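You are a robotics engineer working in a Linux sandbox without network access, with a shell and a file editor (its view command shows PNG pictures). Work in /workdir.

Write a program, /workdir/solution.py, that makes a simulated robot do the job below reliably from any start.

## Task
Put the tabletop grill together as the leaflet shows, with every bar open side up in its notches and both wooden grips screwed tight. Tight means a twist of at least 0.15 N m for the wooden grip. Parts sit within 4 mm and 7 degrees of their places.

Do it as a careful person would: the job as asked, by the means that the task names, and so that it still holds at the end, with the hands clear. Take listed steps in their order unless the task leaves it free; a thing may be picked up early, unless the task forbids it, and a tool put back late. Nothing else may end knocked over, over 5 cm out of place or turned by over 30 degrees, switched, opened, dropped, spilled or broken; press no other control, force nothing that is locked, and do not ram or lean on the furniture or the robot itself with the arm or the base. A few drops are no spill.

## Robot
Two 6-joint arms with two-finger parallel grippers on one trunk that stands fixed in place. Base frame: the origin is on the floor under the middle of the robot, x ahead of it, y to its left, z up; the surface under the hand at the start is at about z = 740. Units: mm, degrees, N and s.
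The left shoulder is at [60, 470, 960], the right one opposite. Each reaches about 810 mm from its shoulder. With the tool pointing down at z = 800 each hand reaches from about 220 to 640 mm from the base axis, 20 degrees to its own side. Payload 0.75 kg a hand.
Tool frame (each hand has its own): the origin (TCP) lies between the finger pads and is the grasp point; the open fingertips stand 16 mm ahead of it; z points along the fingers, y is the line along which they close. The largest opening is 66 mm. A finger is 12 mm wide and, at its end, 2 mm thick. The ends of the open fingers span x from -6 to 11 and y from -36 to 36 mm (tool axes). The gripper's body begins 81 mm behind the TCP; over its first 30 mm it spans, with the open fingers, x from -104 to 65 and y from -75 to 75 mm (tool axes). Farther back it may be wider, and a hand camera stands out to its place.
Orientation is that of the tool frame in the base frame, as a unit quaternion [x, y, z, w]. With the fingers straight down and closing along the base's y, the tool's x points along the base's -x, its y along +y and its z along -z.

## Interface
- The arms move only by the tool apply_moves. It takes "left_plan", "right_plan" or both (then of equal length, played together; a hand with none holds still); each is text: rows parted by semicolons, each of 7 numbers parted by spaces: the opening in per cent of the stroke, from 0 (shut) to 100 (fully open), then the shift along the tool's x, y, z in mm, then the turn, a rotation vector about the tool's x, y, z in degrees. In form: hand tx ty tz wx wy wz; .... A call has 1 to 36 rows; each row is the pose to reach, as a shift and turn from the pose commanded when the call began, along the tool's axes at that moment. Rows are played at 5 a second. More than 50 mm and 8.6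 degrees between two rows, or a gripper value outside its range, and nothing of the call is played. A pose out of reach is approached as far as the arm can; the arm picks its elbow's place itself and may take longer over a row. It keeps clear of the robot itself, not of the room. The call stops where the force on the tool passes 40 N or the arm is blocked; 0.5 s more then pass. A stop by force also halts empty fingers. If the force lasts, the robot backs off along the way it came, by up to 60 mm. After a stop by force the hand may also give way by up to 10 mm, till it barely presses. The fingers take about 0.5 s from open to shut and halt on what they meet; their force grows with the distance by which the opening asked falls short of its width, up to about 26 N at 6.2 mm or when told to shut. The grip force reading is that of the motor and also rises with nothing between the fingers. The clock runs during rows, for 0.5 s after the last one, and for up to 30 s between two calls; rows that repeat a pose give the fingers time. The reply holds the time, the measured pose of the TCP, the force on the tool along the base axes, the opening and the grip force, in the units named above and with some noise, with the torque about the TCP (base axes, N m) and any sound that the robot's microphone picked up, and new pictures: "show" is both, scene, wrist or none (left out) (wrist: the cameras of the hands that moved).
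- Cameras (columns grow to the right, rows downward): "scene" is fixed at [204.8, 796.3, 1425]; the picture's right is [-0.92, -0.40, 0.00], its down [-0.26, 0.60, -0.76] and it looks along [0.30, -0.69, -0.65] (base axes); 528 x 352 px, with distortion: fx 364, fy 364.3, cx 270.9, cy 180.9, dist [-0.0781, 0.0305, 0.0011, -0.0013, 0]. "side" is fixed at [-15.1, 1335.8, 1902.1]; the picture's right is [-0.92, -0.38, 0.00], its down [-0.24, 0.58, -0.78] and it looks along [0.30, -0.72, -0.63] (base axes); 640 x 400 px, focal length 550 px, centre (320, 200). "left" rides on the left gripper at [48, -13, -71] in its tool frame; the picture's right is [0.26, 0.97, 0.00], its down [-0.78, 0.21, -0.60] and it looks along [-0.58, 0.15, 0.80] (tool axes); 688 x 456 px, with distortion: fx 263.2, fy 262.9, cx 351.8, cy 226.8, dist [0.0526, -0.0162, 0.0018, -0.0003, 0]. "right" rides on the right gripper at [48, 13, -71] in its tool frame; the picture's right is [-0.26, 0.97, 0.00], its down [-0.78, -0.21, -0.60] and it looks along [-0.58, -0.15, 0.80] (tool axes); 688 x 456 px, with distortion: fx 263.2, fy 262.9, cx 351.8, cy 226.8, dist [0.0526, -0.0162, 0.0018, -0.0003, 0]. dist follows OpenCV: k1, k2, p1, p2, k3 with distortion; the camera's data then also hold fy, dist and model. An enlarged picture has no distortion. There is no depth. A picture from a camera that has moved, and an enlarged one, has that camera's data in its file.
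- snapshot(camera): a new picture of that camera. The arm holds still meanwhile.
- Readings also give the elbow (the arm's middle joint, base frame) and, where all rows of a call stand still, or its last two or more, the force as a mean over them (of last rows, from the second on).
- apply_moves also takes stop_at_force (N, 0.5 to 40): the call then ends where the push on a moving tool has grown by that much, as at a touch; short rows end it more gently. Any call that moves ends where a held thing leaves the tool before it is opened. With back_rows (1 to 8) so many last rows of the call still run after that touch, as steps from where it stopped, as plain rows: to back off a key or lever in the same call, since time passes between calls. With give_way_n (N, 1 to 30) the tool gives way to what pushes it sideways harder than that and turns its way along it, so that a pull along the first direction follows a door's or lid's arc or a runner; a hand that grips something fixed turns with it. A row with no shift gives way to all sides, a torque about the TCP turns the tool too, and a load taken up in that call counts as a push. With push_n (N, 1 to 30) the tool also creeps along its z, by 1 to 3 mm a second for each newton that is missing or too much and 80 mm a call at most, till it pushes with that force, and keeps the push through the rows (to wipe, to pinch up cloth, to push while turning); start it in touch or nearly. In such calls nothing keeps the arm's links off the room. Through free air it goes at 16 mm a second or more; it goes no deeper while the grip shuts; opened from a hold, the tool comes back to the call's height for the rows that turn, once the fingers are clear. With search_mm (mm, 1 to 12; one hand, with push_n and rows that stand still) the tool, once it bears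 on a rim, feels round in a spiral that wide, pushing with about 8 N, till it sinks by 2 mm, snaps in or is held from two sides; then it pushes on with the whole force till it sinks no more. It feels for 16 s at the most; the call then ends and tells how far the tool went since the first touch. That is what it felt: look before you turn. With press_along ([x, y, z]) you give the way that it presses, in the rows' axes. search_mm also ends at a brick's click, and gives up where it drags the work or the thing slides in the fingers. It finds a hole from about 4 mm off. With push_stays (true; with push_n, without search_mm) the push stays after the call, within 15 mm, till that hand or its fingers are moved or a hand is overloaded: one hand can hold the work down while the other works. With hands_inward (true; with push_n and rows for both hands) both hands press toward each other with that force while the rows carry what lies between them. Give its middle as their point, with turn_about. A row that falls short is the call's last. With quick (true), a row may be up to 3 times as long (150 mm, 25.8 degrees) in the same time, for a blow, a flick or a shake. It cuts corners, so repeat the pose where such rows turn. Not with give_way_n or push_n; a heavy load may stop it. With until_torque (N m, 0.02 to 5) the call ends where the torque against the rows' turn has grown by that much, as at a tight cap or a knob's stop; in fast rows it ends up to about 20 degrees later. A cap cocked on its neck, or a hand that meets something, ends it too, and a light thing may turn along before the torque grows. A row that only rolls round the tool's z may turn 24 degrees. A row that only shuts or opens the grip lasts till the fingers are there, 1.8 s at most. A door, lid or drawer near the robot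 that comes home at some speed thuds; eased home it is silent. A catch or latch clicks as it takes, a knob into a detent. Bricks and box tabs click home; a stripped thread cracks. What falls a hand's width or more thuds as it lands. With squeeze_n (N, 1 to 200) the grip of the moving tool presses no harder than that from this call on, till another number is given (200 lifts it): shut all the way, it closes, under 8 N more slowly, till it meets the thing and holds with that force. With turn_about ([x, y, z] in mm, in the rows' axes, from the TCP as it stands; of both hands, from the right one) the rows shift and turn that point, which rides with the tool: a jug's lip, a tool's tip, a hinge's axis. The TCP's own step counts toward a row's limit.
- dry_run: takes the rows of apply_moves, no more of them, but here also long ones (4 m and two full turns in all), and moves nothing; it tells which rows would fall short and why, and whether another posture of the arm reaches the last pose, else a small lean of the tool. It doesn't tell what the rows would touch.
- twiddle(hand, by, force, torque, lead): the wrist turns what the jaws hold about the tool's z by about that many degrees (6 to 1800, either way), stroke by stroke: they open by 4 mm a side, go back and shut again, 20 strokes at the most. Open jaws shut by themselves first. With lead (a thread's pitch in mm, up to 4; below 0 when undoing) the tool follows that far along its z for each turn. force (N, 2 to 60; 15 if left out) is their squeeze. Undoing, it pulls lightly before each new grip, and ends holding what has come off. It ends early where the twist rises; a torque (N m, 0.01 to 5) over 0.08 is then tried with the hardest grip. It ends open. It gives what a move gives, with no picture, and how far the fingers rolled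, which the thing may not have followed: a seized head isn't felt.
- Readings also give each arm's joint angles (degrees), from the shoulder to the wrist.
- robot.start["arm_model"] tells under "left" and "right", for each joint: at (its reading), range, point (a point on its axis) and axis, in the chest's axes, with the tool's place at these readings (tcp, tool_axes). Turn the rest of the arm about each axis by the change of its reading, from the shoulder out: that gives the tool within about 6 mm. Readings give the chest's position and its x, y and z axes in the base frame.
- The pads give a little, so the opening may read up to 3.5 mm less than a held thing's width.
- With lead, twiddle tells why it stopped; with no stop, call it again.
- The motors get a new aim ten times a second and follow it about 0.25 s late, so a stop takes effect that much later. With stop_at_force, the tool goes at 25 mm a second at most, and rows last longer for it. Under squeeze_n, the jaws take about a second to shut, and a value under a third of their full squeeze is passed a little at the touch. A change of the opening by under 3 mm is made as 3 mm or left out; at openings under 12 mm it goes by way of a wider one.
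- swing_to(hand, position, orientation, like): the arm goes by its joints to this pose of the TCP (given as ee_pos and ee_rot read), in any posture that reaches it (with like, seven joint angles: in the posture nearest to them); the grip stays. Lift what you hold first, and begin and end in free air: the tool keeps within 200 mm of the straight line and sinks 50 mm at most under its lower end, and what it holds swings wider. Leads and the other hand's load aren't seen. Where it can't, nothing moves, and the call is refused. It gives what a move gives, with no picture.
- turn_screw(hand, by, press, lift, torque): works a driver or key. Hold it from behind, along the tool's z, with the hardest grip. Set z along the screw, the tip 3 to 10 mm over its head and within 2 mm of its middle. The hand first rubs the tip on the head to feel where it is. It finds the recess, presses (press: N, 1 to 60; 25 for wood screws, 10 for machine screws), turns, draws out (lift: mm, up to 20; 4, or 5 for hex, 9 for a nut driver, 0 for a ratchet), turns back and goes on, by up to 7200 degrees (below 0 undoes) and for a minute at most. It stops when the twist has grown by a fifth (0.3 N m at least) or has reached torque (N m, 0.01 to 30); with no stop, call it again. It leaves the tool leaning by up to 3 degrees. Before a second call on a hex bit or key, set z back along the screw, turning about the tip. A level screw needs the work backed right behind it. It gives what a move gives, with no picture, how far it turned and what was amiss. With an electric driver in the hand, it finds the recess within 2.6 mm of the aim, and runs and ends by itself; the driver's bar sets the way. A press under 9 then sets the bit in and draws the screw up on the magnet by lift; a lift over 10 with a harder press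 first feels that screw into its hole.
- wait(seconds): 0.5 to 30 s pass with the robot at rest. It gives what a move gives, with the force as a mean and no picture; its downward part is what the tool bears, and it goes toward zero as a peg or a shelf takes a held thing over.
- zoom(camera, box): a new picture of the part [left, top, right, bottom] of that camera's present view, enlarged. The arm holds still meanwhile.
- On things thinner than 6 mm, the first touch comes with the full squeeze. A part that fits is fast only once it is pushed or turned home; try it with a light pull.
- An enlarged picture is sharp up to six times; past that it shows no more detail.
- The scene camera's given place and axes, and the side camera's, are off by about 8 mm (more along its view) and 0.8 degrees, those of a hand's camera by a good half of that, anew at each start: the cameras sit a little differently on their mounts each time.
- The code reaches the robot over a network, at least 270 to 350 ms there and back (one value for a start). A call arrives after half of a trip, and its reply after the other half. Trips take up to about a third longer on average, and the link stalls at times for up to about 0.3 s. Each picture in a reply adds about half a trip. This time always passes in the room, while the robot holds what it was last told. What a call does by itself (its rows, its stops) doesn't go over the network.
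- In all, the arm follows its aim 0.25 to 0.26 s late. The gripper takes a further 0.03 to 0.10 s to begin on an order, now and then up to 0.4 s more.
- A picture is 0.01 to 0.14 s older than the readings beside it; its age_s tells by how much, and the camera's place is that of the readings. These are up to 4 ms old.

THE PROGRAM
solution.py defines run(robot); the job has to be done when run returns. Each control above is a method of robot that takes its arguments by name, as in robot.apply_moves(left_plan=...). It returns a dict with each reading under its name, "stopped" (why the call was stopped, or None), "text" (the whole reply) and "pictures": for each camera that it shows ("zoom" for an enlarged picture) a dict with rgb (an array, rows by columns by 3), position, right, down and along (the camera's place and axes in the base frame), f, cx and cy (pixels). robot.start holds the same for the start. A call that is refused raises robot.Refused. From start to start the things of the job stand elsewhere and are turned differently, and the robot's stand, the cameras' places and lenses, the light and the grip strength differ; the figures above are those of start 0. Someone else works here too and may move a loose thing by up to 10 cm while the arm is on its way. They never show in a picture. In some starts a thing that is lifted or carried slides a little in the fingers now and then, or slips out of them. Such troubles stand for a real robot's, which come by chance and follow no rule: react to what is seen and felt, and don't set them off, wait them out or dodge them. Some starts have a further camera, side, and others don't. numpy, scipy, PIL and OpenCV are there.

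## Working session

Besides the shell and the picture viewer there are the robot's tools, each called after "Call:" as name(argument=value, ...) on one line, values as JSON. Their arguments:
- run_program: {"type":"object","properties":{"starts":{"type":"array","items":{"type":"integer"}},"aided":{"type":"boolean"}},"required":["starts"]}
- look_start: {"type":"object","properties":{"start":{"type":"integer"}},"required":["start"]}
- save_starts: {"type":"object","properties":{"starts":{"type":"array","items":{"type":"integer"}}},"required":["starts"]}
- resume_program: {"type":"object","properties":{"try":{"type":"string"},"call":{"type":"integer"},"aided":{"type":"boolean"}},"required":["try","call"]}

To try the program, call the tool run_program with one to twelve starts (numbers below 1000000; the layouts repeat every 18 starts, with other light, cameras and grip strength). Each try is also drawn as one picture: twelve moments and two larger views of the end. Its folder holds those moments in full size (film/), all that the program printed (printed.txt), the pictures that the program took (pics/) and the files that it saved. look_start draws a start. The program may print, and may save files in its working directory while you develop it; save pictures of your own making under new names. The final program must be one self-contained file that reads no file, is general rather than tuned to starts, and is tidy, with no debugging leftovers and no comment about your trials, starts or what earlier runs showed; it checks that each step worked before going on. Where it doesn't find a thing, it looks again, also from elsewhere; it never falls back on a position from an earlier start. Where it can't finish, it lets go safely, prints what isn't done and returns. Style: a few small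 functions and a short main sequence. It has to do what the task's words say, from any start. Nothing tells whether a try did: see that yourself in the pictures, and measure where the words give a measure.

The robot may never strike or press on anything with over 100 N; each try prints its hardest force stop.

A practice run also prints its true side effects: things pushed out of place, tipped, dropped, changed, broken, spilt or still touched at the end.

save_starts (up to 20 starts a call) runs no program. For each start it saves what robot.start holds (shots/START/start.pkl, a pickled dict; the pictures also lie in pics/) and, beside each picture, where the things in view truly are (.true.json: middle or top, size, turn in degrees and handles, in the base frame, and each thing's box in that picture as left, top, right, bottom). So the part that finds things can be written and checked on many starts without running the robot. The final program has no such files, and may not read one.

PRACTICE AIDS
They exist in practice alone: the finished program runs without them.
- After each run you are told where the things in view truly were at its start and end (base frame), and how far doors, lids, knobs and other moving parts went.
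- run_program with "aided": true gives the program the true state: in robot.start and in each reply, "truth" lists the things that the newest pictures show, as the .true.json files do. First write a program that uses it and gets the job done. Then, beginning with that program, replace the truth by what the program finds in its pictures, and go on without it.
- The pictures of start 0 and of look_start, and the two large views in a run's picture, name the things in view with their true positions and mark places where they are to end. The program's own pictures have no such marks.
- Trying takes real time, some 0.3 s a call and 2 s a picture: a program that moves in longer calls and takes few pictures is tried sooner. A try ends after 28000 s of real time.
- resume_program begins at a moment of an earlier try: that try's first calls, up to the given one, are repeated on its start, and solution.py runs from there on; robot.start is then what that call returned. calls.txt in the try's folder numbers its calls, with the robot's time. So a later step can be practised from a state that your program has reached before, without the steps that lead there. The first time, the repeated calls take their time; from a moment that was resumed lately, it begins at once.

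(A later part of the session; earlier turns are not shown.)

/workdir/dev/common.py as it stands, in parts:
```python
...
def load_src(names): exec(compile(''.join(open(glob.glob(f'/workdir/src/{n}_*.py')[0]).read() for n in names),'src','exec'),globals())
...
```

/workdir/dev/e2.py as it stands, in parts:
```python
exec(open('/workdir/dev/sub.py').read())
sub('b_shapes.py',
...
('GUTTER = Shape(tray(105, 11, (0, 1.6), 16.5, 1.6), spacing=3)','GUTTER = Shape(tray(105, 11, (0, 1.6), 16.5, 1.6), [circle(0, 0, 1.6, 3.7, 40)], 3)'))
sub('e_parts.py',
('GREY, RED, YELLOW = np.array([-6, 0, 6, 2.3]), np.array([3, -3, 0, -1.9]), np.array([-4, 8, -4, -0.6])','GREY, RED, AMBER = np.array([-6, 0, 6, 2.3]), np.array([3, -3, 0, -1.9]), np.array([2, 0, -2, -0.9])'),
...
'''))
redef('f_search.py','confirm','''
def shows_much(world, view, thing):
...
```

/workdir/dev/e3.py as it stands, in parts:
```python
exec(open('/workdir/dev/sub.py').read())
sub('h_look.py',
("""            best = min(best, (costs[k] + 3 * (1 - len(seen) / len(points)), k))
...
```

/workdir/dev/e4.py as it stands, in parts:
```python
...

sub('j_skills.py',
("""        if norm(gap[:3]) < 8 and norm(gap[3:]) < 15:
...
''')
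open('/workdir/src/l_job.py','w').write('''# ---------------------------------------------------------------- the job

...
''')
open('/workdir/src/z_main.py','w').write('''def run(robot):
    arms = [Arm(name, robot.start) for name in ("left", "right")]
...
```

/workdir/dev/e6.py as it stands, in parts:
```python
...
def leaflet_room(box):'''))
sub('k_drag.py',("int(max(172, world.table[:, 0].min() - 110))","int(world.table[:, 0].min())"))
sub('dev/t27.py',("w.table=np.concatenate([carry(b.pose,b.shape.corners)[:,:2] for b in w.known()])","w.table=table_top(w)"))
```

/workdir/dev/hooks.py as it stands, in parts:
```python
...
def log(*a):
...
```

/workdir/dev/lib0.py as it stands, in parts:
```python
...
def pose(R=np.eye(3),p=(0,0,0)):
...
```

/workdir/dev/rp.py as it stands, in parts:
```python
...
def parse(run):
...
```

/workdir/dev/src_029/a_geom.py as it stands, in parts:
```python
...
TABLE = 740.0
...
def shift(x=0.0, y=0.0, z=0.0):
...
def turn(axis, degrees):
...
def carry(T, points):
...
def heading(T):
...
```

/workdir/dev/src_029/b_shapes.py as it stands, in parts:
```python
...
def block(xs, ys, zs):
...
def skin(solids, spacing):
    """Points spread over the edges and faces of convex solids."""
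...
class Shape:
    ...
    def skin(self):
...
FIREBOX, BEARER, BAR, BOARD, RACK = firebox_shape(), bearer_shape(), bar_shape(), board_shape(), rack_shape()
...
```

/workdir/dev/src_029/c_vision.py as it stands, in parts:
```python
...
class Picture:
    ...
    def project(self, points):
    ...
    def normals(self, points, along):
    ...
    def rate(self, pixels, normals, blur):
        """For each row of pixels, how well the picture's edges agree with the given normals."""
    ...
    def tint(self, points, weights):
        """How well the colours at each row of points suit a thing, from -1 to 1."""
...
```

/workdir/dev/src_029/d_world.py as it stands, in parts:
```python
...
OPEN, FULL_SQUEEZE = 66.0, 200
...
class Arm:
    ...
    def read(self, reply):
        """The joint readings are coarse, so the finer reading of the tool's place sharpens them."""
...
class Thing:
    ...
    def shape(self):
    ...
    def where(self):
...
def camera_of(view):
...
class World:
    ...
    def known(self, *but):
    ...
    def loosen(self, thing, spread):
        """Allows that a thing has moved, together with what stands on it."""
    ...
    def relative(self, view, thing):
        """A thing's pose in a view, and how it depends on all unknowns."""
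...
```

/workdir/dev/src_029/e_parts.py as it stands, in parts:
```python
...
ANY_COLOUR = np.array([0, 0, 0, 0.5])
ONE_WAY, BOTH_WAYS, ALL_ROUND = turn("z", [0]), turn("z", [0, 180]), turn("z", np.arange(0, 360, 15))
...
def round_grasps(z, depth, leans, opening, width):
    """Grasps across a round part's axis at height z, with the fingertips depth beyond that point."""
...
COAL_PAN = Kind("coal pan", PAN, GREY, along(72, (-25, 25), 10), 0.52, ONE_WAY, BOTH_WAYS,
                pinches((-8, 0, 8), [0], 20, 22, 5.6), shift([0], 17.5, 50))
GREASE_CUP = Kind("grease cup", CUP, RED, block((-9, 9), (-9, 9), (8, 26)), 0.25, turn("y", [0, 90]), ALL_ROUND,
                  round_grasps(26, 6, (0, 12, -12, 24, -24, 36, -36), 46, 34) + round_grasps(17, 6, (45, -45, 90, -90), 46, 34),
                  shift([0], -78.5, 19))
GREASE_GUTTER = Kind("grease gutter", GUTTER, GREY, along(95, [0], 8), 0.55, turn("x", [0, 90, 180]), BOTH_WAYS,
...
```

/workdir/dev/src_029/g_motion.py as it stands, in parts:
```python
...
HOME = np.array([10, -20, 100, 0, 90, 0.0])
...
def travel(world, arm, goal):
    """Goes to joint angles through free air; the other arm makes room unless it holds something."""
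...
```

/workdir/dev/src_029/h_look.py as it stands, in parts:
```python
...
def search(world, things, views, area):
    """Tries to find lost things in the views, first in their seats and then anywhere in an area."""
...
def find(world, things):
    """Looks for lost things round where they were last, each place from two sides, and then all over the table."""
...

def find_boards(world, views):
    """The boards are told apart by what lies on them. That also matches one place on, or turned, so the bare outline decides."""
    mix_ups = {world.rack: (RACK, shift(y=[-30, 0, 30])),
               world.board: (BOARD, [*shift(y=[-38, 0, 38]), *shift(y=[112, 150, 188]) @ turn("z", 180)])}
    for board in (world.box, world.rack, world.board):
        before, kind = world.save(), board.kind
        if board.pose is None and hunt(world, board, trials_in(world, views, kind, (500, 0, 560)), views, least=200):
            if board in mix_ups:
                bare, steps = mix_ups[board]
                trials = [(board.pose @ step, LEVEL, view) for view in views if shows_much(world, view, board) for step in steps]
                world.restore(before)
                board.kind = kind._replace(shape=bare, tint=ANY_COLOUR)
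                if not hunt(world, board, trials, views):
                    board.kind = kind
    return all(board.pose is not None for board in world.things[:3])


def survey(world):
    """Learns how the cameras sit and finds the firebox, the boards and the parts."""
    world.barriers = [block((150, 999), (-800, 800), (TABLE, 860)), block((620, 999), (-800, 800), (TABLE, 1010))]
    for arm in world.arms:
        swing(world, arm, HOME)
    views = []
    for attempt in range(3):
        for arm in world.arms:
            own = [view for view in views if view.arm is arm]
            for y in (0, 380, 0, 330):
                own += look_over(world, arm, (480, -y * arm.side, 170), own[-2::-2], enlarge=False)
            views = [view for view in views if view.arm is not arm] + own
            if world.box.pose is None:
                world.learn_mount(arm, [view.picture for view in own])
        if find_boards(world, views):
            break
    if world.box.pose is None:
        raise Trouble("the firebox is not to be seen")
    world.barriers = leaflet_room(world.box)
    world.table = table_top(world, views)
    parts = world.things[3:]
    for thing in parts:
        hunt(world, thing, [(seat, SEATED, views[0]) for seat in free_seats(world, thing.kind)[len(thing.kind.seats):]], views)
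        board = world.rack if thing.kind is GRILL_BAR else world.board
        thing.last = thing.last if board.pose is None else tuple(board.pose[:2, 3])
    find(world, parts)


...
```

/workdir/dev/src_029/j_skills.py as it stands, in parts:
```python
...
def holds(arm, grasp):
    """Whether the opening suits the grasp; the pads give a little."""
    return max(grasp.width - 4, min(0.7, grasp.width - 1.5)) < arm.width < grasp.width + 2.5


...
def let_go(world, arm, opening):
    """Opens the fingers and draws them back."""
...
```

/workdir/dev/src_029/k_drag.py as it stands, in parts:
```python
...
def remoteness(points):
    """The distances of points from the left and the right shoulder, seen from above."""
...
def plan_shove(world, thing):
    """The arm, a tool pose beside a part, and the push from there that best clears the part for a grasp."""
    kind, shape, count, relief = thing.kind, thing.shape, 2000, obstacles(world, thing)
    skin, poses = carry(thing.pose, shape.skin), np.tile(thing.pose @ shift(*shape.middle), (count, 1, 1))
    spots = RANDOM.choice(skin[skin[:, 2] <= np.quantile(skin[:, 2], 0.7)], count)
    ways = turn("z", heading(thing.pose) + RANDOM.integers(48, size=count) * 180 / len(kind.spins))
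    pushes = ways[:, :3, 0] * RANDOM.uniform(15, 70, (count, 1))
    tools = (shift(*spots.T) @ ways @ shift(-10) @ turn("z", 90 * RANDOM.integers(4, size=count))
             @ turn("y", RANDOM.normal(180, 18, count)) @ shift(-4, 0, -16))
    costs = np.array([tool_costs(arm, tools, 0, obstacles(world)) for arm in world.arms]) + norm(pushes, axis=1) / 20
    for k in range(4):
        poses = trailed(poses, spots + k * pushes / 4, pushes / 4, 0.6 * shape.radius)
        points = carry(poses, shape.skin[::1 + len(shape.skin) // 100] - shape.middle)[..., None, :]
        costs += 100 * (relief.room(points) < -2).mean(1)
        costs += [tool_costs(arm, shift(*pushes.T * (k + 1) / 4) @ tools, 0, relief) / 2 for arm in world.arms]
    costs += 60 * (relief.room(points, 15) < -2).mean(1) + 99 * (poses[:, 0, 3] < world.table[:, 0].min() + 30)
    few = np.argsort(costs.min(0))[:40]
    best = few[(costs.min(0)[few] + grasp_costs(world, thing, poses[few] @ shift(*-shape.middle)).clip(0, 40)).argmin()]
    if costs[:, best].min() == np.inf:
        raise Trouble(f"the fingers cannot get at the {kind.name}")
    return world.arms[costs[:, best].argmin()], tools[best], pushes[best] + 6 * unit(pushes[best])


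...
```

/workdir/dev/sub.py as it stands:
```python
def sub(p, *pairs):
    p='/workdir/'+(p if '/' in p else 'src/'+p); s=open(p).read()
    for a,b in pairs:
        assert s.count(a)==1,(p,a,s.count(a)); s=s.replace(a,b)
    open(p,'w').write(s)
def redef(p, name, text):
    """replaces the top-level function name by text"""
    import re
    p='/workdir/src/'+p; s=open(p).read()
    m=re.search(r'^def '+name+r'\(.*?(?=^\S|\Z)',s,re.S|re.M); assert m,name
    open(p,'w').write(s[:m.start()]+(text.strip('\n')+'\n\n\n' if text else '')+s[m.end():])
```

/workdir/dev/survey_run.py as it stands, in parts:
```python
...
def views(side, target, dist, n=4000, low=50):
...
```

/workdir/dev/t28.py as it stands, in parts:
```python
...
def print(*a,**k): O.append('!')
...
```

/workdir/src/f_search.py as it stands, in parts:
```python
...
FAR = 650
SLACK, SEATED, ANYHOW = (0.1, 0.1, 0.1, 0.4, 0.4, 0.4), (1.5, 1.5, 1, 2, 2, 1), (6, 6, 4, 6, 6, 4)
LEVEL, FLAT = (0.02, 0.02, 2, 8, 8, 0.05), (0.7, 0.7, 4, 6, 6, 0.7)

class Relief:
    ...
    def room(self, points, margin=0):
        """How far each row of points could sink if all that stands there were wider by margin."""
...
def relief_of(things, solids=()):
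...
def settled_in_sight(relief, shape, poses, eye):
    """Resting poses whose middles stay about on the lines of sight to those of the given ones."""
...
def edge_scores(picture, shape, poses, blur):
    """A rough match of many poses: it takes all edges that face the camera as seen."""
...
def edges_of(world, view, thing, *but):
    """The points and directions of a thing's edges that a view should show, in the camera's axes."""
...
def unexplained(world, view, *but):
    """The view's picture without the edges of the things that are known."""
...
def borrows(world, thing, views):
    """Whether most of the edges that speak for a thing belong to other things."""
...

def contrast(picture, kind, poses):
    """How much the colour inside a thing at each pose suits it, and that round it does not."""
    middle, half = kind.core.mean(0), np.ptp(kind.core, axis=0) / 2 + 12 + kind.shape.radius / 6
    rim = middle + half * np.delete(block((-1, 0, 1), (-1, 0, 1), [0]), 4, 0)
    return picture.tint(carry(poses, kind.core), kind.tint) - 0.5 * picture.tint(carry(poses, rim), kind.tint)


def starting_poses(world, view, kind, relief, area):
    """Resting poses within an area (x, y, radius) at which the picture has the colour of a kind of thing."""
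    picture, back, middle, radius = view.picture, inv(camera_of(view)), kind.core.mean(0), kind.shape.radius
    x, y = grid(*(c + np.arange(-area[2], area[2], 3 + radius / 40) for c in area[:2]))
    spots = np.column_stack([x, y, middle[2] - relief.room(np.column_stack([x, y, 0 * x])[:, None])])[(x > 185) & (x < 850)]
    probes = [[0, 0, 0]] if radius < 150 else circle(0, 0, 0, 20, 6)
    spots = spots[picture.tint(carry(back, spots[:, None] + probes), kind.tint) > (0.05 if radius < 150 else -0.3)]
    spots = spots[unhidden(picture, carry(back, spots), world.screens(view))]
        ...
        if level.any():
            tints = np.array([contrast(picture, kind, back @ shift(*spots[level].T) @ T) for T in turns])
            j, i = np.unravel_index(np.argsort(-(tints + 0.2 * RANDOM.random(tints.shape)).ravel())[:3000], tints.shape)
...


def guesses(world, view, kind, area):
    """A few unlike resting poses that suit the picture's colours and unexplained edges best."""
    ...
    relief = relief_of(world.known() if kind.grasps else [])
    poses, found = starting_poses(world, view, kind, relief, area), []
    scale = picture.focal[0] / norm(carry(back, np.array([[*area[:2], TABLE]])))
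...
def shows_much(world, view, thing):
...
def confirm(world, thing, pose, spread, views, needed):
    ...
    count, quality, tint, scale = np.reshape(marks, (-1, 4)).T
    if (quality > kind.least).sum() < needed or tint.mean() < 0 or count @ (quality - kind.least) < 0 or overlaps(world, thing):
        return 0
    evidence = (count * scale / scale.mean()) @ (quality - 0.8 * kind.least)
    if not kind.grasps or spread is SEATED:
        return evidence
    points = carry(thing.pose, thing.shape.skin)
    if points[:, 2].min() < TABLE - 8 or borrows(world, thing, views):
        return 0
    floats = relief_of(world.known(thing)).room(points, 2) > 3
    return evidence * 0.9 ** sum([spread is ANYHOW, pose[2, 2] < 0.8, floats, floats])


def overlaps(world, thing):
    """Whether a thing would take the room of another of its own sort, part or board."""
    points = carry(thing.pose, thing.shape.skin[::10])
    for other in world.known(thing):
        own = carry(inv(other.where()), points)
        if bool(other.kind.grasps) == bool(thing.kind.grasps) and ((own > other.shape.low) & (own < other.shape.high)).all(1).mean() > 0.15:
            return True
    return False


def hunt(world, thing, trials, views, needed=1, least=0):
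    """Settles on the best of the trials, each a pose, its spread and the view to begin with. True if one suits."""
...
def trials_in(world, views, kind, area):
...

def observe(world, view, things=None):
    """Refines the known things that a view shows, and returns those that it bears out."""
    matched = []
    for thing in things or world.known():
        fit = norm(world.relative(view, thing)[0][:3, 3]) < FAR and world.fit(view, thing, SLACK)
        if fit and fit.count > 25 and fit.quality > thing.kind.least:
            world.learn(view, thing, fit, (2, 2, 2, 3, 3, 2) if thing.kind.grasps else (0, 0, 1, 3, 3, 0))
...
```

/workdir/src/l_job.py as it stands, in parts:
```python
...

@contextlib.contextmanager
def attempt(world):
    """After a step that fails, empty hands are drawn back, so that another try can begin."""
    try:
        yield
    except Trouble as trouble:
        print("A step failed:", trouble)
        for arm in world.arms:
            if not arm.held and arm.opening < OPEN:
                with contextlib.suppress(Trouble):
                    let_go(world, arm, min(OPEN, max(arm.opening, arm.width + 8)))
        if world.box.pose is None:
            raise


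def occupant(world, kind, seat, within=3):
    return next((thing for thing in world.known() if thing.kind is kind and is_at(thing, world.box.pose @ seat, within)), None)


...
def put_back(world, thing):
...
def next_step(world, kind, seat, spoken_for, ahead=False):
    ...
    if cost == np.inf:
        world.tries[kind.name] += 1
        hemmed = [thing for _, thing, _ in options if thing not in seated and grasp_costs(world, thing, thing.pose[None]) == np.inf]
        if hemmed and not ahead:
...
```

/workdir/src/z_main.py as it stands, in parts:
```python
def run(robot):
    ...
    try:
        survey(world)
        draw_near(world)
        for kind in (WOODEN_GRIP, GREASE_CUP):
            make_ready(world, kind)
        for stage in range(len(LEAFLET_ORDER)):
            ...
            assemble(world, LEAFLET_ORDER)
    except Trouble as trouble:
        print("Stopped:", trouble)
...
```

View /workdir/pics/m.png

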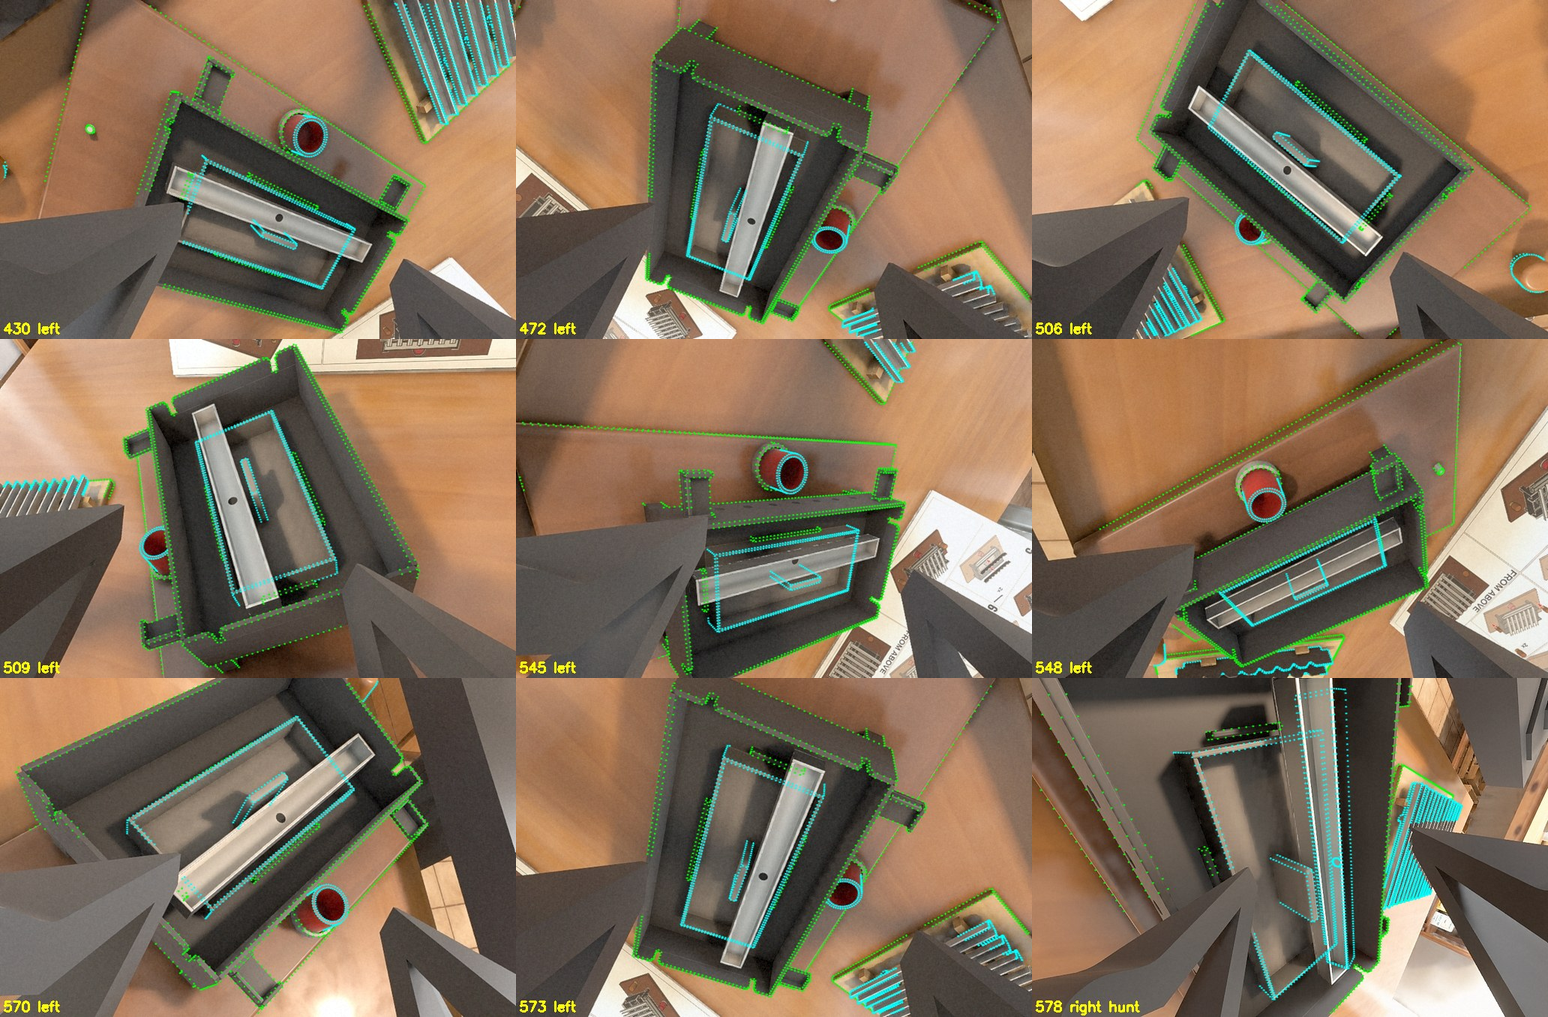

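```bash
cd /workdir; cp -r src dev/src_030; cat > /tmp/e.py <<'EOF'
exec(open('/workdir/dev/sub.py').read())
redef('f_search.py','overlaps','''
def overlaps(world, thing):
    """Whether a thing would take the room of another of its own sort, part or board. The pan has room for others."""
    points = carry(thing.pose, thing.shape.skin[::10])
    for other in world.known(thing):
        own = carry(inv(other.where()), points)
        alike = bool(other.kind.grasps) == bool(thing.kind.grasps) and other.kind is not COAL_PAN
        if alike and ((own > other.shape.low) & (own < other.shape.high)).all(1).mean() > 0.15:
            return True
    return False
''')
sub('f_search.py',('''    if not kind.grasps or spread is SEATED:
        return evidence
    points = carry(thing.pose, thing.shape.skin)
    if points[:, 2].min() < TABLE - 8 or borrows(world, thing, views):
        return 0
    floats = relief_of(world.known(thing)).room(points, 2) > 3
''','''    points = carry(thing.pose, thing.shape.skin)
    if kind.grasps and (points[:, 2].min() < TABLE - 8 or borrows(world, thing, views)):
        return 0
    if not kind.grasps or spread is SEATED:
        return evidence
    floats = relief_of(world.known(thing)).room(points, 2) > 3
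'''),
('''def observe(world, view, things=None):
    """Refines the known things that a view shows, and returns those that it bears out."""
    matched = []
    for thing in things or world.known():
        fit = norm(world.relative(view, thing)[0][:3, 3]) < FAR and world.fit(view, thing, SLACK)
''','''def best_fit(world, view, thing):
    """A known thing's fit in a view. A board that suits much better some way off has been pushed there."""
    fit = norm(world.relative(view, thing)[0][:3, 3]) < FAR and world.fit(view, thing, SLACK)
    if fit and not thing.kind.grasps and fit.count > 120 and fit.quality < 0.65:
        pushed = world.fit(view, thing, LEVEL)
        if pushed and pushed.count > 120 and pushed.quality > max(0.62, fit.quality + 0.17):
            world.loosen(thing, LEVEL)
            return pushed
    return fit


def observe(world, view, things=None):
    """Refines the known things that a view shows, and returns those that it bears out."""
    matched = []
    for thing in things or world.known():
        fit = best_fit(world, view, thing)
'''))
redef('h_look.py','find_boards','''
def find_boards(world, views):
    """The boards are told apart by what lies on them. That also matches one place on, or turned, so the bare outline decides."""
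    mix_ups = {world.rack: (RACK, shift(y=[-30, 0, 30])),
               world.board: (BOARD, [*shift(y=[-38, 0, 38]), *shift(y=[112, 150, 188]) @ turn("z", 180)])}
    for board in (world.box, world.rack, world.board):
        kind = board.kind
        if board.pose is None and hunt(world, board, trials_in(world, views, kind, (500, 0, 560)), views, least=200):
            if board in mix_ups:
                bare, steps = mix_ups[board]
                board.kind = kind._replace(shape=bare, tint=ANY_COLOUR)
                if not hunt(world, board, [(board.pose @ step, NEAR, views[0]) for step in steps], views):
                    board.kind = kind
    return all(board.pose is not None for board in world.things[:3])
''')
sub('f_search.py',('LEVEL, FLAT = (0.02, 0.02, 2, 8, 8, 0.05), (0.7, 0.7, 4, 6, 6, 0.7)','NEAR, LEVEL, FLAT = (0.02, 0.02, 1, 2.5, 2.5, 0.05), (0.02, 0.02, 2, 8, 8, 0.05), (0.7, 0.7, 4, 6, 6, 0.7)'))
sub('h_look.py',('''        thing.last = thing.last if board.pose is None else tuple(board.pose[:2, 3])
    find(world, parts)
''','''        thing.last = thing.last if board.pose is None else tuple(board.pose[:2, 3])
'''),('''    parts = world.things[3:]
    for thing in parts:
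''','''    for thing in world.things[3:]:
'''),('finds the firebox, the boards and the parts."""','finds the firebox, the boards and the parts that have seats on them."""'))
sub('z_main.py',('''        survey(world)
''','''        survey(world)
        with attempt(world):
            find(world, world.things)
'''),('except Trouble as trouble','except (Trouble, ValueError) as trouble'))
sub('j_skills.py',('max(grasp.width - 4, min(0.7, grasp.width - 1.5))','max(grasp.width - 4, 0.3)'))
redef('l_job.py','attempt','''
def attempt(world):
    """After a step that fails, empty hands are drawn back, and go home if an arm was stopped, so that another try can begin."""
    try:
        yield
    except (Trouble, ValueError) as trouble:
        print("A step failed:", trouble)
        stopped = any(arm.adrift for arm in world.arms)
        for arm in sorted(world.arms, key=lambda arm: arm.adrift):
            if not arm.held:
                withdraw(world, arm, stopped)
        if world.box.pose is None:
            raise
''')
sub('l_job.py',('''@contextlib.contextmanager
def attempt''','''def withdraw(world, arm, home):
    with contextlib.suppress(Trouble):
        if arm.opening < OPEN:
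            let_go(world, arm, min(OPEN, max(arm.opening, arm.width + 8)))
    with contextlib.suppress(Trouble):
        if home:
            travel(world, arm, HOME)


@contextlib.contextmanager
def attempt'''),
('''        with contextlib.suppress(Trouble):
            if arm.held and world.box.pose is not None:
                put_back(world, arm.held)
        with contextlib.suppress(Trouble):
            if arm.opening < OPEN:
                let_go(world, arm, OPEN)
        with contextlib.suppress(Trouble):
            travel(world, arm, HOME)
''','''        with contextlib.suppress(Trouble, ValueError):
            if arm.held and world.box.pose is not None:
                put_back(world, arm.held)
        withdraw(world, arm, home=True)
'''),
('''        world.tries[kind.name] += 1
        hemmed''','''        world.tries[kind.name] += 1 if options else 4
        hemmed'''))
sub('e_parts.py',('round_grasps(17, 6, (45, -45, 90, -90), 46, 34),','\n                  + round_grasps(17, 6, (45, -45, 65, -65, 90, -90, 115, -115, 135, -135), 46, 34),'),
('46, 34) + \n','46, 34)\n'))
sub('k_drag.py',('''    costs += 60 * (relief.room(points, 15) < -2).mean(1) + 99 * (poses[:, 0, 3] < world.table[:, 0].min() + 30)
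''','''    costs += 60 * (relief.room(points, 15) < -2).mean(1) + 99 * (poses[:, 0, 3] < world.table[:, 0].min() + 30)
    costs += np.maximum(0, remoteness(poses[:, :3, 3]).min(0) - 560) / 2
'''))
EOF
python3 /tmp/e.py; diff -r dev/src_030 src | grep -c "^[<>]"; dev/mk.sh dev/hooks.py; sed -n 1,12p src/l_job.py
cat > dev/t68.py <<'EOF'
exec(open('common.py').read()); load_src('abcdefghijkl'); exec(open('rp.py').read())
np.set_printoptions(precision=1,suppress=True,linewidth=200)
calls,view,state=parse('030_start115')
for ns in ((424,427,430),(466,469,472),(503,506,509),(542,545,548)):
    w=state(ns[0]); t=w.things[5]; t.pose=None; vs=[view(n) for n in ns]
    for v in vs: observe(w,v)
    t0=time.time()
    r=hunt(w,t,trials_in(w,vs[1:],t.kind,(395,130,60)),vs,needed=2)
    print(ns,r,r and (carry(t.pose,t.shape.middle[None]),heading(t.pose),np.degrees(np.arccos(t.pose[2,2]))),time.time()-t0)
EOF
cd dev; python3 t68.py
```

```text
79
2184 solution.py
# ---------------------------------------------------------------- the job

def withdraw(world, arm, home):
    with contextlib.suppress(Trouble):
        if arm.opening < OPEN:
            let_go(world, arm, min(OPEN, max(arm.opening, arm.width + 8)))
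    with contextlib.suppress(Trouble):
        if home:
            travel(world, arm, HOME)


@contextlib.contextmanager
(424, 427, 430) True (array([[401. , 129.6, 831.9]]), np.float64(34.30948446581092), np.float64(89.2644834160441)) 3.421649694442749
(466, 469, 472) True (array([[393.1, 122.6, 817.4]]), np.float64(34.12846189436688), np.float64(92.17759553017697)) 2.702605962753296
(503, 506, 509) True (array([[401.8, 109.1, 817.5]]), np.float64(33.21054520603761), np.float64(179.58542765411053)) 3.778289318084717
(542, 545, 548) True (array([[402.2, 109. , 817.9]]), np.float64(33.36168953932016), np.float64(0.32231196729993244)) 2.3632028102874756
```

```bash
cd /workdir/dev; cat > t68.py <<'EOF'
exec(open('common.py').read()); load_src('abcdefghijkl'); exec(open('rp.py').read())
np.set_printoptions(precision=1,suppress=True,linewidth=200)
calls,view,state=parse('030_start115')
_c=confirm
def d(t,P): return f"{carry(P,t.shape.middle[None])[0]} yaw {heading(P):.0f} tilt {np.degrees(np.arccos(min(1,P[2,2]))):.0f}"
def confirm(world,thing,pose,spread,vs,needed):
    e=_c(world,thing,pose,spread,vs,needed)
    print('   ',d(thing,pose),'->',d(thing,thing.pose),round(e),[(f.count,round(float(f.quality),2)) for v in vs for f in [shows_much(w,v,thing) and w.fit(v,thing,SLACK)] if f],overlaps(w,thing),borrows(w,thing,vs))
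    return e
for ns in ((424,427,430),(466,469,472),(503,506,509),(542,545,548)):
    w=state(ns[0]); t=w.things[5]; t.pose=None; vs=[view(n) for n in ns]
    for v in vs: observe(w,v)
    t0=time.time()
    r=hunt(w,t,trials_in(w,vs[1:],t.kind,(395,130,60)),vs,needed=2)
    print(ns,r,r and d(t,t.pose),time.time()-t0)
EOF
python3 t68.py; sed -n 120,170p ../src/b_shapes.py
```

```text
    [395.8 146.  801. ] yaw 32 tilt 90 -> [395.2 146.  801. ] yaw 32 tilt 91 0 [(353, 0.8), (359, 0.4)] False False
    [406.6 151.5 826. ] yaw 32 tilt 90 -> [395.3 144.6 827.3] yaw 31 tilt 91 0 [(365, 0.74), (114, 0.4), (285, 0.25)] False False
    [414.3 138.3 831.1] yaw 34 tilt 90 -> [401.3 129.9 831.6] yaw 34 tilt 89 91 [(309, 0.79), (250, 0.62), (251, 0.49)] False False
    [396.4 128.1 814.5] yaw 32 tilt 90 -> [408.5 112.1 816.3] yaw 33 tilt 89 81 [(238, 0.73), (219, 0.42), (226, 0.69)] False False
    [390.5 124.4 818.8] yaw 33 tilt 90 -> [405.1 109.8 817.2] yaw 34 tilt 89 203 [(248, 0.73), (244, 0.6), (238, 0.9)] False False
(424, 427, 430) True [405.1 109.8 817.2] yaw 34 tilt 89 5.498030662536621
    [405.1 131.2 818.3] yaw 34 tilt 90 -> [406.9 131.8 817.6] yaw 34 tilt 92 0 [(385, 0.77), (240, 0.56), (359, 0.49)] False False
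    [417.8 139.8 818.3] yaw 35 tilt 90 -> [409.8 133.2 818.1] yaw 34 tilt 93 144 [(370, 0.79), (238, 0.58), (288, 0.39)] False False
    [408.8 132.7 832.5] yaw 34 tilt 90 -> [409.4 132.2 834.9] yaw 34 tilt 93 0 [(396, 0.77), (249, 0.49), (359, 0.46)] False False
(466, 469, 472) True [409.8 133.2 818.1] yaw 34 tilt 93 3.7955057621002197
    [417.   94.4 818.9] yaw 34 tilt 180 -> [401.7 110.  819.9] yaw 33 tilt 171 204 [(239, 0.99), (250, 0.73), (251, 0.95)] False False
    [403.1  86.3 838.9] yaw 42 tilt 90 -> [392.5 101.6 825.7] yaw 33 tilt 94 208 [(386, 0.89), (240, 0.61), (222, 0.73)] False False
    [404.7  85.9 818.9] yaw 33 tilt 180 -> [401.5 109.9 819.8] yaw 33 tilt 171 203 [(239, 0.99), (250, 0.69), (251, 0.95)] False False
    [371.4 113.6 826.3] yaw 34 tilt 12 -> [376.4 121.4 830. ] yaw 36 tilt 14 0 [(422, 0.57), (378, 0.38), (421, 0.49)] False False
    [354.  102.1 832.9] yaw 34 tilt 10 -> [359.6 108.  839.8] yaw 35 tilt 13 0 [(439, 0.68), (297, 0.29), (427, 0.37)] False False
    [378.6 119.5 832. ] yaw -146 tilt 172 -> [376.3 122.  832.4] yaw -143 tilt 163 0 [(242, 0.73), (219, 0.34), (228, 0.43)] False False
(503, 506, 509) True [392.5 101.6 825.7] yaw 33 tilt 94 5.533538103103638
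    [401.6 109.2 817.6] yaw 33 tilt 0 -> [402.2 109.1 817.9] yaw 33 tilt 0 514 [(386, 0.92), (348, 0.88), (412, 0.95)] False False
    [406.  106.  813.6] yaw 33 tilt 180 -> [402.1 109.  817.8] yaw 33 tilt 179 238 [(236, 1.0), (194, 0.97), (237, 0.97)] False False
(542, 545, 548) True [402.2 109.1 817.9] yaw 33 tilt 0 3.199582576751709
    return Shape([block((-117.5, 117.5), (-2, 2), (0, 8.3)), block((-130, 130), (-2, 2), (8.3, 28))] + teeth + ends)


def bar_shape():
    flank, wall = [(0, 0), (8, 8), (6.7, 8.5), (0, 1.8)], [(8, 8), (8, 17.5), (6.7, 17.5), (6.7, 8.5)]
    lugs = mirrored([prism([(38.3, 1), (47, 1), (47, -1), (44, -4.3), (38.3, -4.3)], (-1.2, 1.2), 1)], 0)
    return Shape(mirrored([prism(flank, (-88, 88), 0), prism(wall, (-88, 88), 0)], 1) + lugs, spacing=3)


def board_shape():
    holders = [block((68, 92), (y + 2.9 * s, y + 8.6 * s), (8, 19.5)) for y in (56, 94) for s in (1, -1)]
    pegs = [lathe(125, y, [(2.3, 8), (2.3, 16)], 12) for y in (-35, -85)]
    return Shape([block((-160, 160), (-112.5, 112.5), (0, 8))] + mirrored(holders, 0) + pegs, outlined=1)


def rack_shape():
    teeth = [prism([(y, 14.5), (y + 30, 14.5), (y + 22.5, 22), (y + 7.5, 22)], (56, 64), 0) for y in range(-90, 90, 30)]
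    teeth += mirrored([prism([(90, 14.5), (106, 14.5), (106, 22), (97.5, 22)], (56, 64), 0)], 1)
    rails = mirrored([block((56, 64), (-106, 106), (8, 14.5))] + teeth, 0)
    return Shape([block((-105, 105), (-112.5, 112.5), (0, 8))] + rails, outlined=1)


def gripper_solids(width):
    sections = [(16, -1, 9, 0, 2), (-36, -21, 19, 5, 25), (-50, -27, 32, 7, 30), (-81, -27, 24, 7, 30)]
    finger = np.concatenate([block((x0, x1), (width / 2 + y0, width / 2 + y1), [z]) for z, x0, x1, y0, y1 in sections])
    return mirrored([finger], 1) + [
        block((-27, 24), (-75, 75), (-111, -81)), block((-32, 32), (-35, 35), (-215, -111)),
        prism([(-104, -95), (-62, -113), (-72, -136), (-114, -118)], (-23, 23), 1),
        prism([(40, -76), (60, -62), (72, -80), (52, -94)], (-27, 27), 1)]


def finger_shape():
    """The clear edges of the open fingers, which show how the hand camera sits on its mount."""
    ends = [((7.3, 33.2, 15.8), (0.7, 33, 15.7)), ((-1.5, 33.2, 13.6), (-25.7, 40.1, -47.7)),
            ((1, 35.5, -4.7), (-15.8, 40.2, -50.1)), ((3, 35.7, -5.7), (9.1, 39.3, -39.1)),
            ((9.2, 35.6, 14.3), (17.2, 54.8, -28.4))]
    return Shape(gripper_solids(66)[3:4], mirrored([np.linspace(a, b, 2) for a, b in ends], 1), 1.5)


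FIREBOX, BEARER, BAR, BOARD, RACK = firebox_shape(), bearer_shape(), bar_shape(), board_shape(), rack_shape()
PAN = Shape(tray(85, 37.5, (0, 2), 19.5, 2) + [block((-18.5, 18.5), (-2.8, 2.8), (2, 37.5))], spacing=3)
GUTTER = Shape(tray(105, 11, (0, 1.6), 16.5, 1.6), [circle(0, 0, 1.6, 3.7, 40)], 3)
CUP = Shape([lathe(0, 0, [(14.5, 0), (16.3, 0.8), (17, 2.5), (17, 34)])], [circle(0, 0, 34, 14.3)], 2)
GRIP = Shape([lathe(0, 0, [(11, 0), (11, 12)]),
              lathe(0, 0, [(11, 12), (13, 13.8), (13.8, 16.5), (13.8, 45), (13.1, 47.5), (11.3, 49.3), (8.8, 50)])], spacing=2)
```

```bash
cd /workdir/dev; cat > t69.py <<'EOF'
exec(open('common.py').read()); load_src('abcdefghijkl'); exec(open('rp.py').read())
np.set_printoptions(precision=1,suppress=True,linewidth=200)
calls,view,state=parse('030_start115')
def d(t,P): return f"{carry(P,t.shape.middle[None])[0]} yaw {heading(P):.0f} tilt {np.degrees(np.arccos(min(1,P[2,2]))):.0f}"
for ns in ((466,469,472),(503,506,509),(542,545,548)):
    w=state(ns[0]); t=w.things[5]; t.pose=None; vs=[view(n) for n in ns]
    for v in vs: observe(w,v)
    P=shift(402.2,109.1,817.9)@turn('z',33.3)@shift(*-t.shape.middle)
    e=confirm(w,t,P,ANYHOW,vs,2); P=t.pose; t.pose=None; print('true',d(t,P),e)
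    rel=relief_of(w.known())
    for v in vs:
        pic,back=unexplained(w,v),inv(camera_of(v)); scale=pic.focal[0]/norm(carry(back,np.array([[395,130,TABLE]])))
        S=settled_in_sight(rel,t.shape,P[None],inv(back)[:3,3])
        f=lambda P,size:float(edge_scores(pic,t.shape,back@P,np.ceil(size*scale*2.5)/2)[0]*(1+pic.tint(carry(back@P,t.kind.core),t.kind.tint)[0]))
        print('  ',v.picture.n,f'true {f(P[None],3):.2f} {f(P[None],1):.2f} settled {d(t,S[0])} {f(S,1):.2f} |',[(round(float(s),2),d(t,p)) for s,p in guesses(w,v,t.kind,(395,130,60))])
EOF
python3 t69.py
```

```text
true [403.4 107.5 817.9] yaw 34 tilt 0 504.5017308443462
   466 true 0.79 1.23 settled [403.6 107.5 817.6] yaw 34 tilt 0 1.23 | [(1.22, '[403.5 107.3 817.5] yaw 34 tilt 0'), (1.07, '[405.2 107.1 812.7] yaw -144 tilt 90'), (0.93, '[400.1 106.2 820. ] yaw -145 tilt 90')]
   469 true 0.55 1.12 settled [403.3 107.4 817.5] yaw 34 tilt 0 1.11 | [(1.17, '[404.8 131.1 818.4] yaw 34 tilt 90'), (1.09, '[417.7 139.8 822.3] yaw 34 tilt 90'), (1.08, '[393.9 124.1 818.4] yaw 34 tilt 90')]
   472 true 0.53 1.06 settled [403.7 107.7 817.6] yaw 34 tilt 0 1.06 | [(0.57, '[400.6 127.5 818.4] yaw -147 tilt 90'), (0.56, '[361.4 102.  829.2] yaw -147 tilt 90'), (0.53, '[351.   94.7 829.8] yaw -148 tilt 90')]
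true [402.1 109.4 818. ] yaw 33 tilt 0 601.903344600413
   503 true 0.73 1.18 settled [398.6 105.5 812.2] yaw 33 tilt 4 1.05 | [(0.83, '[417.6 143.8 825.1] yaw -147 tilt 90'), (0.82, '[426.8 151.7 832.2] yaw 34 tilt 90'), (0.81, '[404.7 135.2 822.7] yaw 34 tilt 90')]
   506 true 0.74 1.26 settled [402.2 109.6 817.5] yaw 33 tilt 0 1.26 | [(0.82, '[402.4  87.6 838.9] yaw 41 tilt 90'), (0.8, '[417.8  94.8 818.9] yaw 34 tilt 180'), (0.78, '[405.8  86.1 818.9] yaw 33 tilt 180')]
   509 true 0.59 1.19 settled [402.5 109.7 817.5] yaw 33 tilt 0 1.19 | [(0.6, '[380.6 120.8 832. ] yaw -146 tilt 172'), (0.52, '[379.5 119.6 831.9] yaw 34 tilt 172'), (0.52, '[372.9 116.  822.9] yaw -146 tilt 170')]
true [402.1 109.1 818. ] yaw 33 tilt 1 474.0824096544187
   542 true 0.49 0.86 settled [402.  109.  817.6] yaw 33 tilt 1 0.86 | [(0.99, '[429.1 123.3 824.4] yaw 33 tilt 90'), (0.92, '[428.6 122.8 819. ] yaw 33 tilt 90'), (0.9, '[429.1 122.2 825.1] yaw -147 tilt 90')]
   545 true 0.57 1.08 settled [402.5 109.1 817.6] yaw 33 tilt 1 1.08 | [(0.44, '[385.  133.8 832.1] yaw 41 tilt 10'), (0.39, '[395.7 140.2 831.3] yaw 41 tilt 10'), (0.38, '[390.8 107.5 829.5] yaw 55 tilt 8')]
   548 true 0.63 1.25 settled [402.3 108.7 817.6] yaw 33 tilt 1 1.24 | [(1.1, '[402.8 109.7 817.6] yaw 32 tilt 0'), (0.73, '[414.5 135.5 830.3] yaw 43 tilt 8'), (0.67, '[388.2 122.7 817.4] yaw 33 tilt 0')]
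```

```bash
cd /workdir/dev; sed -i 's/r=hunt(w,t,trials_in(w,vs\[1:\],t.kind,(395,130,60)),vs,needed=2)/r=hunt(w,t,leaning(w,vs[1:],t.kind,(395,130,60)),vs,needed=3)/' t68.py; python3 t68.py | cut -c1-170 | awk '/^\(/{print;n=0;next} n<3{print;n++}'
```

```text
    [400.1 106.2 795.4] yaw 35 tilt 91 -> [405.6 110.5 792.3] yaw 35 tilt 95 0 [(207, 0.72), (154, 0.49), (208, 0.55)] False False
    [414.7 139.8 832.3] yaw 36 tilt 83 -> [420.5 143.  824.9] yaw 36 tilt 83 0 [(347, 0.71), (169, 0.46), (391, 0.4)] False False
    [414.3 116.7 804.6] yaw 34 tilt 91 -> [413.  115.6 799.6] yaw 34 tilt 94 152 [(257, 0.68), (249, 0.87), (241, 0.59)] False False
(424, 427, 430) True [437.7 132.1 818.4] yaw 34 tilt 91 9.171157360076904
    [416.1 138.8 803.8] yaw 34 tilt 89 -> [409.2 134.4 811.4] yaw 34 tilt 87 0 [(366, 0.81), (235, 0.53), (371, 0.78)] False False
    [399.7 107.8 797.1] yaw 34 tilt 86 -> [401.3 109.  802.5] yaw 34 tilt 91 0 [(274, 0.78), (273, 0.51), (248, 0.36)] False False
    [411.9 136.  816. ] yaw 34 tilt 88 -> [409.6 134.8 813.2] yaw 34 tilt 88 0 [(373, 0.8), (246, 0.35), (379, 0.8)] False False
(466, 469, 472) True [406.  108.9 822.4] yaw 34 tilt 175 8.012455463409424
    [401.8 107.5 818.9] yaw 34 tilt 90 -> [405.2 109.  814.9] yaw 33 tilt 91 0 [(364, 0.83), (220, 0.44), (370, 0.55)] False False
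    [409.7 116.7 820.7] yaw 35 tilt 76 -> [407.5 114.3 818. ] yaw 35 tilt 79 0 [(373, 0.88), (352, 0.47), (258, 0.39)] False False
    [438.5 136.5 800.1] yaw 36 tilt 99 -> [445.2 141.4 800.2] yaw 37 tilt 95 0 [(153, 0.62), (150, 0.32), (242, 0.79)] False False
(503, 506, 509) False False 7.3651442527771
    [407.4  90.9 794.1] yaw 34 tilt 42 -> [410.1  86.6 787.1] yaw 33 tilt 34 0 [(138, 0.87)] False False
    [431.5 100.9 791.1] yaw 41 tilt 134 -> [416.9 108.5 792.5] yaw 34 tilt 120 98 [(193, 0.61), (140, 0.9), (255, 0.76)] False False
    [400.4 114.4 834.2] yaw 27 tilt 117 -> [400.7 110.8 821.8] yaw 33 tilt 110 0 [(385, 0.93), (192, 0.5), (384, 0.66)] False False
(542, 545, 548) True [416.9 108.5 792.5] yaw 34 tilt 120 6.845750093460083
```

```bash
cd /workdir; cat > /tmp/e.py <<'EOF'
exec(open('/workdir/dev/sub.py').read())
redef('f_search.py','contrast','''
def promise(picture, kind, poses):
    """How much the colour inside a thing at each pose suits it, that round it does not, and edges run along a long part."""
    middle, half = kind.core.mean(0), np.ptp(kind.core, axis=0) / 2 + 12 + kind.shape.radius / 6
    rim, core = middle + half * np.delete(block((-1, 0, 1), (-1, 0, 1), [0]), 4, 0), carry(poses, kind.core)
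    contrast = picture.tint(core, kind.tint) - 0.5 * picture.tint(carry(poses, rim), kind.tint)
    if not kind.grasps or kind.spins is ALL_ROUND:
        return contrast
    return contrast + WEIGHT * picture.rate(picture.project(core), picture.normals(core, poses[:, None, :3, 0]), BLUR)
''')
sub('f_search.py',('''def starting_poses(world, view, kind, relief, area):
    """Resting poses within an area (x, y, radius) at which the picture has the colour of a kind of thing."""
    picture, back, middle, radius = view.picture, inv(camera_of(view)), kind.core.mean(0), kind.shape.radius
''','''def starting_poses(world, view, kind, relief, area):
    """Resting poses within an area (x, y, radius) at which the picture looks roughly like a kind of thing."""
    picture, back, middle, radius = view.picture, inv(camera_of(view)), kind.core.mean(0), kind.shape.radius
'''),('tints = np.array([contrast(picture','tints = np.array([promise(picture'),
('starting_poses(world, view, kind, relief, area), []','starting_poses(world, view._replace(picture=picture), kind, relief, area), []'))
EOF
python3 /tmp/e.py; cd dev; cat > t70.py <<'EOF'
# guesses on the close views of verified long parts: is the true pose among them?
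exec(open('common.py').read()); load_src('abcdefghijkl'); exec(open('rp.py').read())
np.set_printoptions(precision=1,suppress=True,linewidth=200)
cases=[('030_start115',(466,469,472),5,(403.4,107.5,817.9),34,0),('030_start115',(503,506,509),5,(402.1,109.4,818),33,0),('030_start115',(542,545,548),5,(402.1,109.4,818),33,0)]
for run in sorted(glob.glob('/workdir/runs/030_*')):
    run=run.split('/')[-1]; L=open(f'/workdir/runs/{run}/log.txt').read().splitlines()
    for i,l in enumerate(L):
        m=re.match(r'\[\s*(\d+)\s+\d+\] VERIFY (bar|bearer|gutter|pan)(\d+)',l)
        if not m or int(m[1])<62 and m[2]!='bar' or run[-3:]=='115' and int(m[1])>410 or run[-3:]=='111' and int(m[1])>480: continue
        j=next(k for k in range(i,len(L)) if '] verified' in L[k]); r=re.match(r'\[\s*(\d+)\s+\d+\] verified True c=\[(.*?)\] yaw=(\S+) tilt=(\S+)',L[j])
        if r: cases.append((run,tuple(int(re.search(r'see (\d+)',x)[1]) for x in L[i:j] if '  see ' in x),int(m[3]),tuple(map(float,r[2].split())),float(r[3]),float(r[4])))
settings=[(0,4),(1,4),(2,4),(2,7),(4,4)]; tot=np.zeros(len(settings),int); T=np.zeros(len(settings)); N=0
for run,ns,k,c,yaw,tilt in cases[int(sys.argv[1])::2]:
    calls,view,state=parse(run); w=state(ns[0]); t=w.things[k]; t.pose=None; vs=[view(n) for n in ns]
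    for v in vs: observe(w,v)
    row=[]
    for s,(WEIGHT,BLUR) in enumerate(settings):
        t0=time.time()
        hit=[any(norm(carry(p,t.shape.middle[None])[0]-c)<9 and abs(np.degrees(np.arccos(min(1,p[2,2])))-tilt)<35 for _,p in guesses(w,v,t.kind,(c[0]+15,c[1]-15,60))) for v in vs]
        row.append(sum(hit)); T[s]+=time.time()-t0
    tot+=row; N+=len(vs); print(run,ns,t.kind.name,c,tilt,row,flush=True)
print(tot,N,T)
EOF
(timeout 570 python3 t70.py 0 > /tmp/a0.txt 2>&1 &) ; timeout 570 python3 t70.py 1 > /tmp/a1.txt 2>&1; sleep 5; cat /tmp/a0.txt /tmp/a1.txt
```

```text
030_start115 (466, 469, 472) grease gutter (403.4, 107.5, 817.9) 0 [0, 1, 1, 1, 1]
030_start115 (542, 545, 548) grease gutter (402.1, 109.4, 818) 0 [0, 2, 1, 2, 1]
030_start108 (450, 453) grease gutter (460.3, 138.9, 843.8) 0.1 [2, 2, 2, 2, 2]
030_start111 (289, 292) coal pan (464.8, -355.7, 768.0) 0.2 [2, 2, 2, 2, 2]
030_start115 (316, 319) coal pan (357.0, -288.8, 797.8) 21.8 [2, 2, 2, 2, 2]
030_start117 (304, 307) grease gutter (344.6, -406.9, 756.9) 0.1 [2, 2, 2, 2, 2]
030_start117 (461, 464) bearer (394.5, -313.9, 755.9) 106.8 [2, 2, 1, 2, 2]
030_start123 (459, 462) bar (577.2, 285.1, 776.1) 167.3 [1, 0, 0, 1, 0]
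[11 13 11 14 12] 18 [17.5 17.  17.2 17.2 17.4]
030_start115 (503, 506, 509) grease gutter (402.1, 109.4, 818) 0 [0, 1, 1, 2, 2]
030_start108 (413, 416) grease gutter (450.5, -19.9, 837.9) 165.1 [0, 0, 0, 1, 0]
030_start111 (63, 66) bar (501.2, 545.7, 754.9) 6.9 [1, 1, 1, 1, 1]
030_start112 (451, 454) bar (460.1, 410.8, 773.7) 127.8 [0, 0, 0, 0, 0]
030_start117 (58, 61) bar (503.0, 454.6, 746.6) 60.1 [2, 2, 2, 2, 2]
030_start117 (329, 332) grease gutter (413.5, -203.7, 783.4) 11.3 [2, 2, 2, 2, 2]
030_start123 (63, 66) bar (555.5, 444.3, 753.2) 2.9 [2, 2, 2, 2, 2]
030_start123 (546, 549) bar (612.0, 230.2, 746.3) 61.3 [2, 2, 2, 2, 2]
[ 9 10 10 12 11] 17 [20.5 20.  20.3 19.7 20.6]
```

```bash
cd /workdir; sed -i 's/contrast + WEIGHT \* \(.*\), BLUR)/contrast + 2 * \1, 7)/' src/f_search.py; grep -n "contrast + " src/f_search.py; cd dev; cat > t71.py <<'EOF'
# borrow ratio of parts that were truly put in their seats
exec(open('common.py').read()); load_src('abcdefghijkl'); exec(open('rp.py').read())
np.set_printoptions(precision=2,suppress=True,linewidth=200)
R=[]
def borrows(world, thing, views):
    rates = np.zeros(2)
    for view in views:
        points, along = edges_of(world, view, thing)
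        for k, picture in enumerate((view.picture, unexplained(world, view, thing)) if len(points) else ()):
            rates[k] += picture.rate(picture.project(points)[None], picture.normals(points, along)[None], 1)[0]
    R.append(rates[1]/rates[0]); return False
for run in sys.argv[1:]:
    calls,view,state=parse(run); out=collections.defaultdict(list)
    for l in open(f'/workdir/runs/{run}/log.txt'):
        m=re.match(r'\[\s*(\d+)\s+\d+\] PUT [a-z]+(\d+) c=\[(.*?)\] yaw=(\S+) tilt=(\S+)',l)
        if not m or float(m[5])>5 or int(m[1])-2 not in calls: continue
        n=int(m[1]); w=state(n); t=w.things[int(m[2])]; t.pose=None; vs=[view(n-2),view(n)]
        for v in vs: observe(w,v)
        R.clear(); P=shift(*map(float,m[3].split()))@turn('z',float(m[4]))@shift(*-t.shape.middle)
        r=hunt(w,t,[(P,SEATED,vs[-1])],vs); out[t.kind.name].append(round(float(R[0]),2) if R else None)
    print(run,dict(out),flush=True)
EOF
(timeout 570 python3 t71.py 030_start108 030_start114 030_start122 > /tmp/a0.txt 2>&1 &) ; timeout 570 python3 t71.py 030_start123 030_start117 030_start115 > /tmp/a1.txt 2>&1; sleep 8; cat /tmp/a0.txt /tmp/a1.txt
```

```text
97:    return contrast + 2 * picture.rate(picture.project(core), picture.normals(core, poses[:, None, :3, 0]), 7)
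030_start108 {'wooden grip': [0.99, 0.96, 0.97, 0.91, 0.89], 'coal pan': [0.75], 'grease cup': [0.8], 'grease gutter': [0.8], 'bearer': [0.76, 0.75], 'bar': [0.79, 0.67, 0.75, 0.74, 0.8, 0.82, 0.6]}
030_start114 {'wooden grip': [0.91, 0.91, 0.93], 'coal pan': [0.75], 'grease cup': [0.75], 'grease gutter': [0.76], 'bearer': [0.68, 0.81, 0.73], 'bar': [0.7, 0.72, 0.74, 0.71, 0.75, 0.72, 0.78, 0.66, 0.72, 0.77, 0.61]}
030_start123 {'wooden grip': [1.0, 0.94, 0.86, 1.0, 1.0], 'coal pan': [0.72], 'grease cup': [0.7], 'grease gutter': [0.83], 'bearer': [0.91, 0.81], 'bar': [0.6, 0.67, 0.64, 0.56, 0.63, 0.86, 0.75]}
030_start117 {'wooden grip': [1.0, 0.94, 0.95], 'coal pan': [0.77], 'grease gutter': [0.85], 'bearer': [0.96, 0.83], 'bar': [0.78, 0.66, 0.73, 0.61, 0.59, 0.75, 0.79, 0.59]}
030_start115 {'wooden grip': [0.98, 0.92, 0.96, 0.97, 0.92], 'grease cup': [0.95, 0.73], 'coal pan': [0.73], 'bearer': [0.93, 0.86], 'bar': [0.64, 0.73, 0.74, 0.68, 0.64, 0.76, 0.79]}
```

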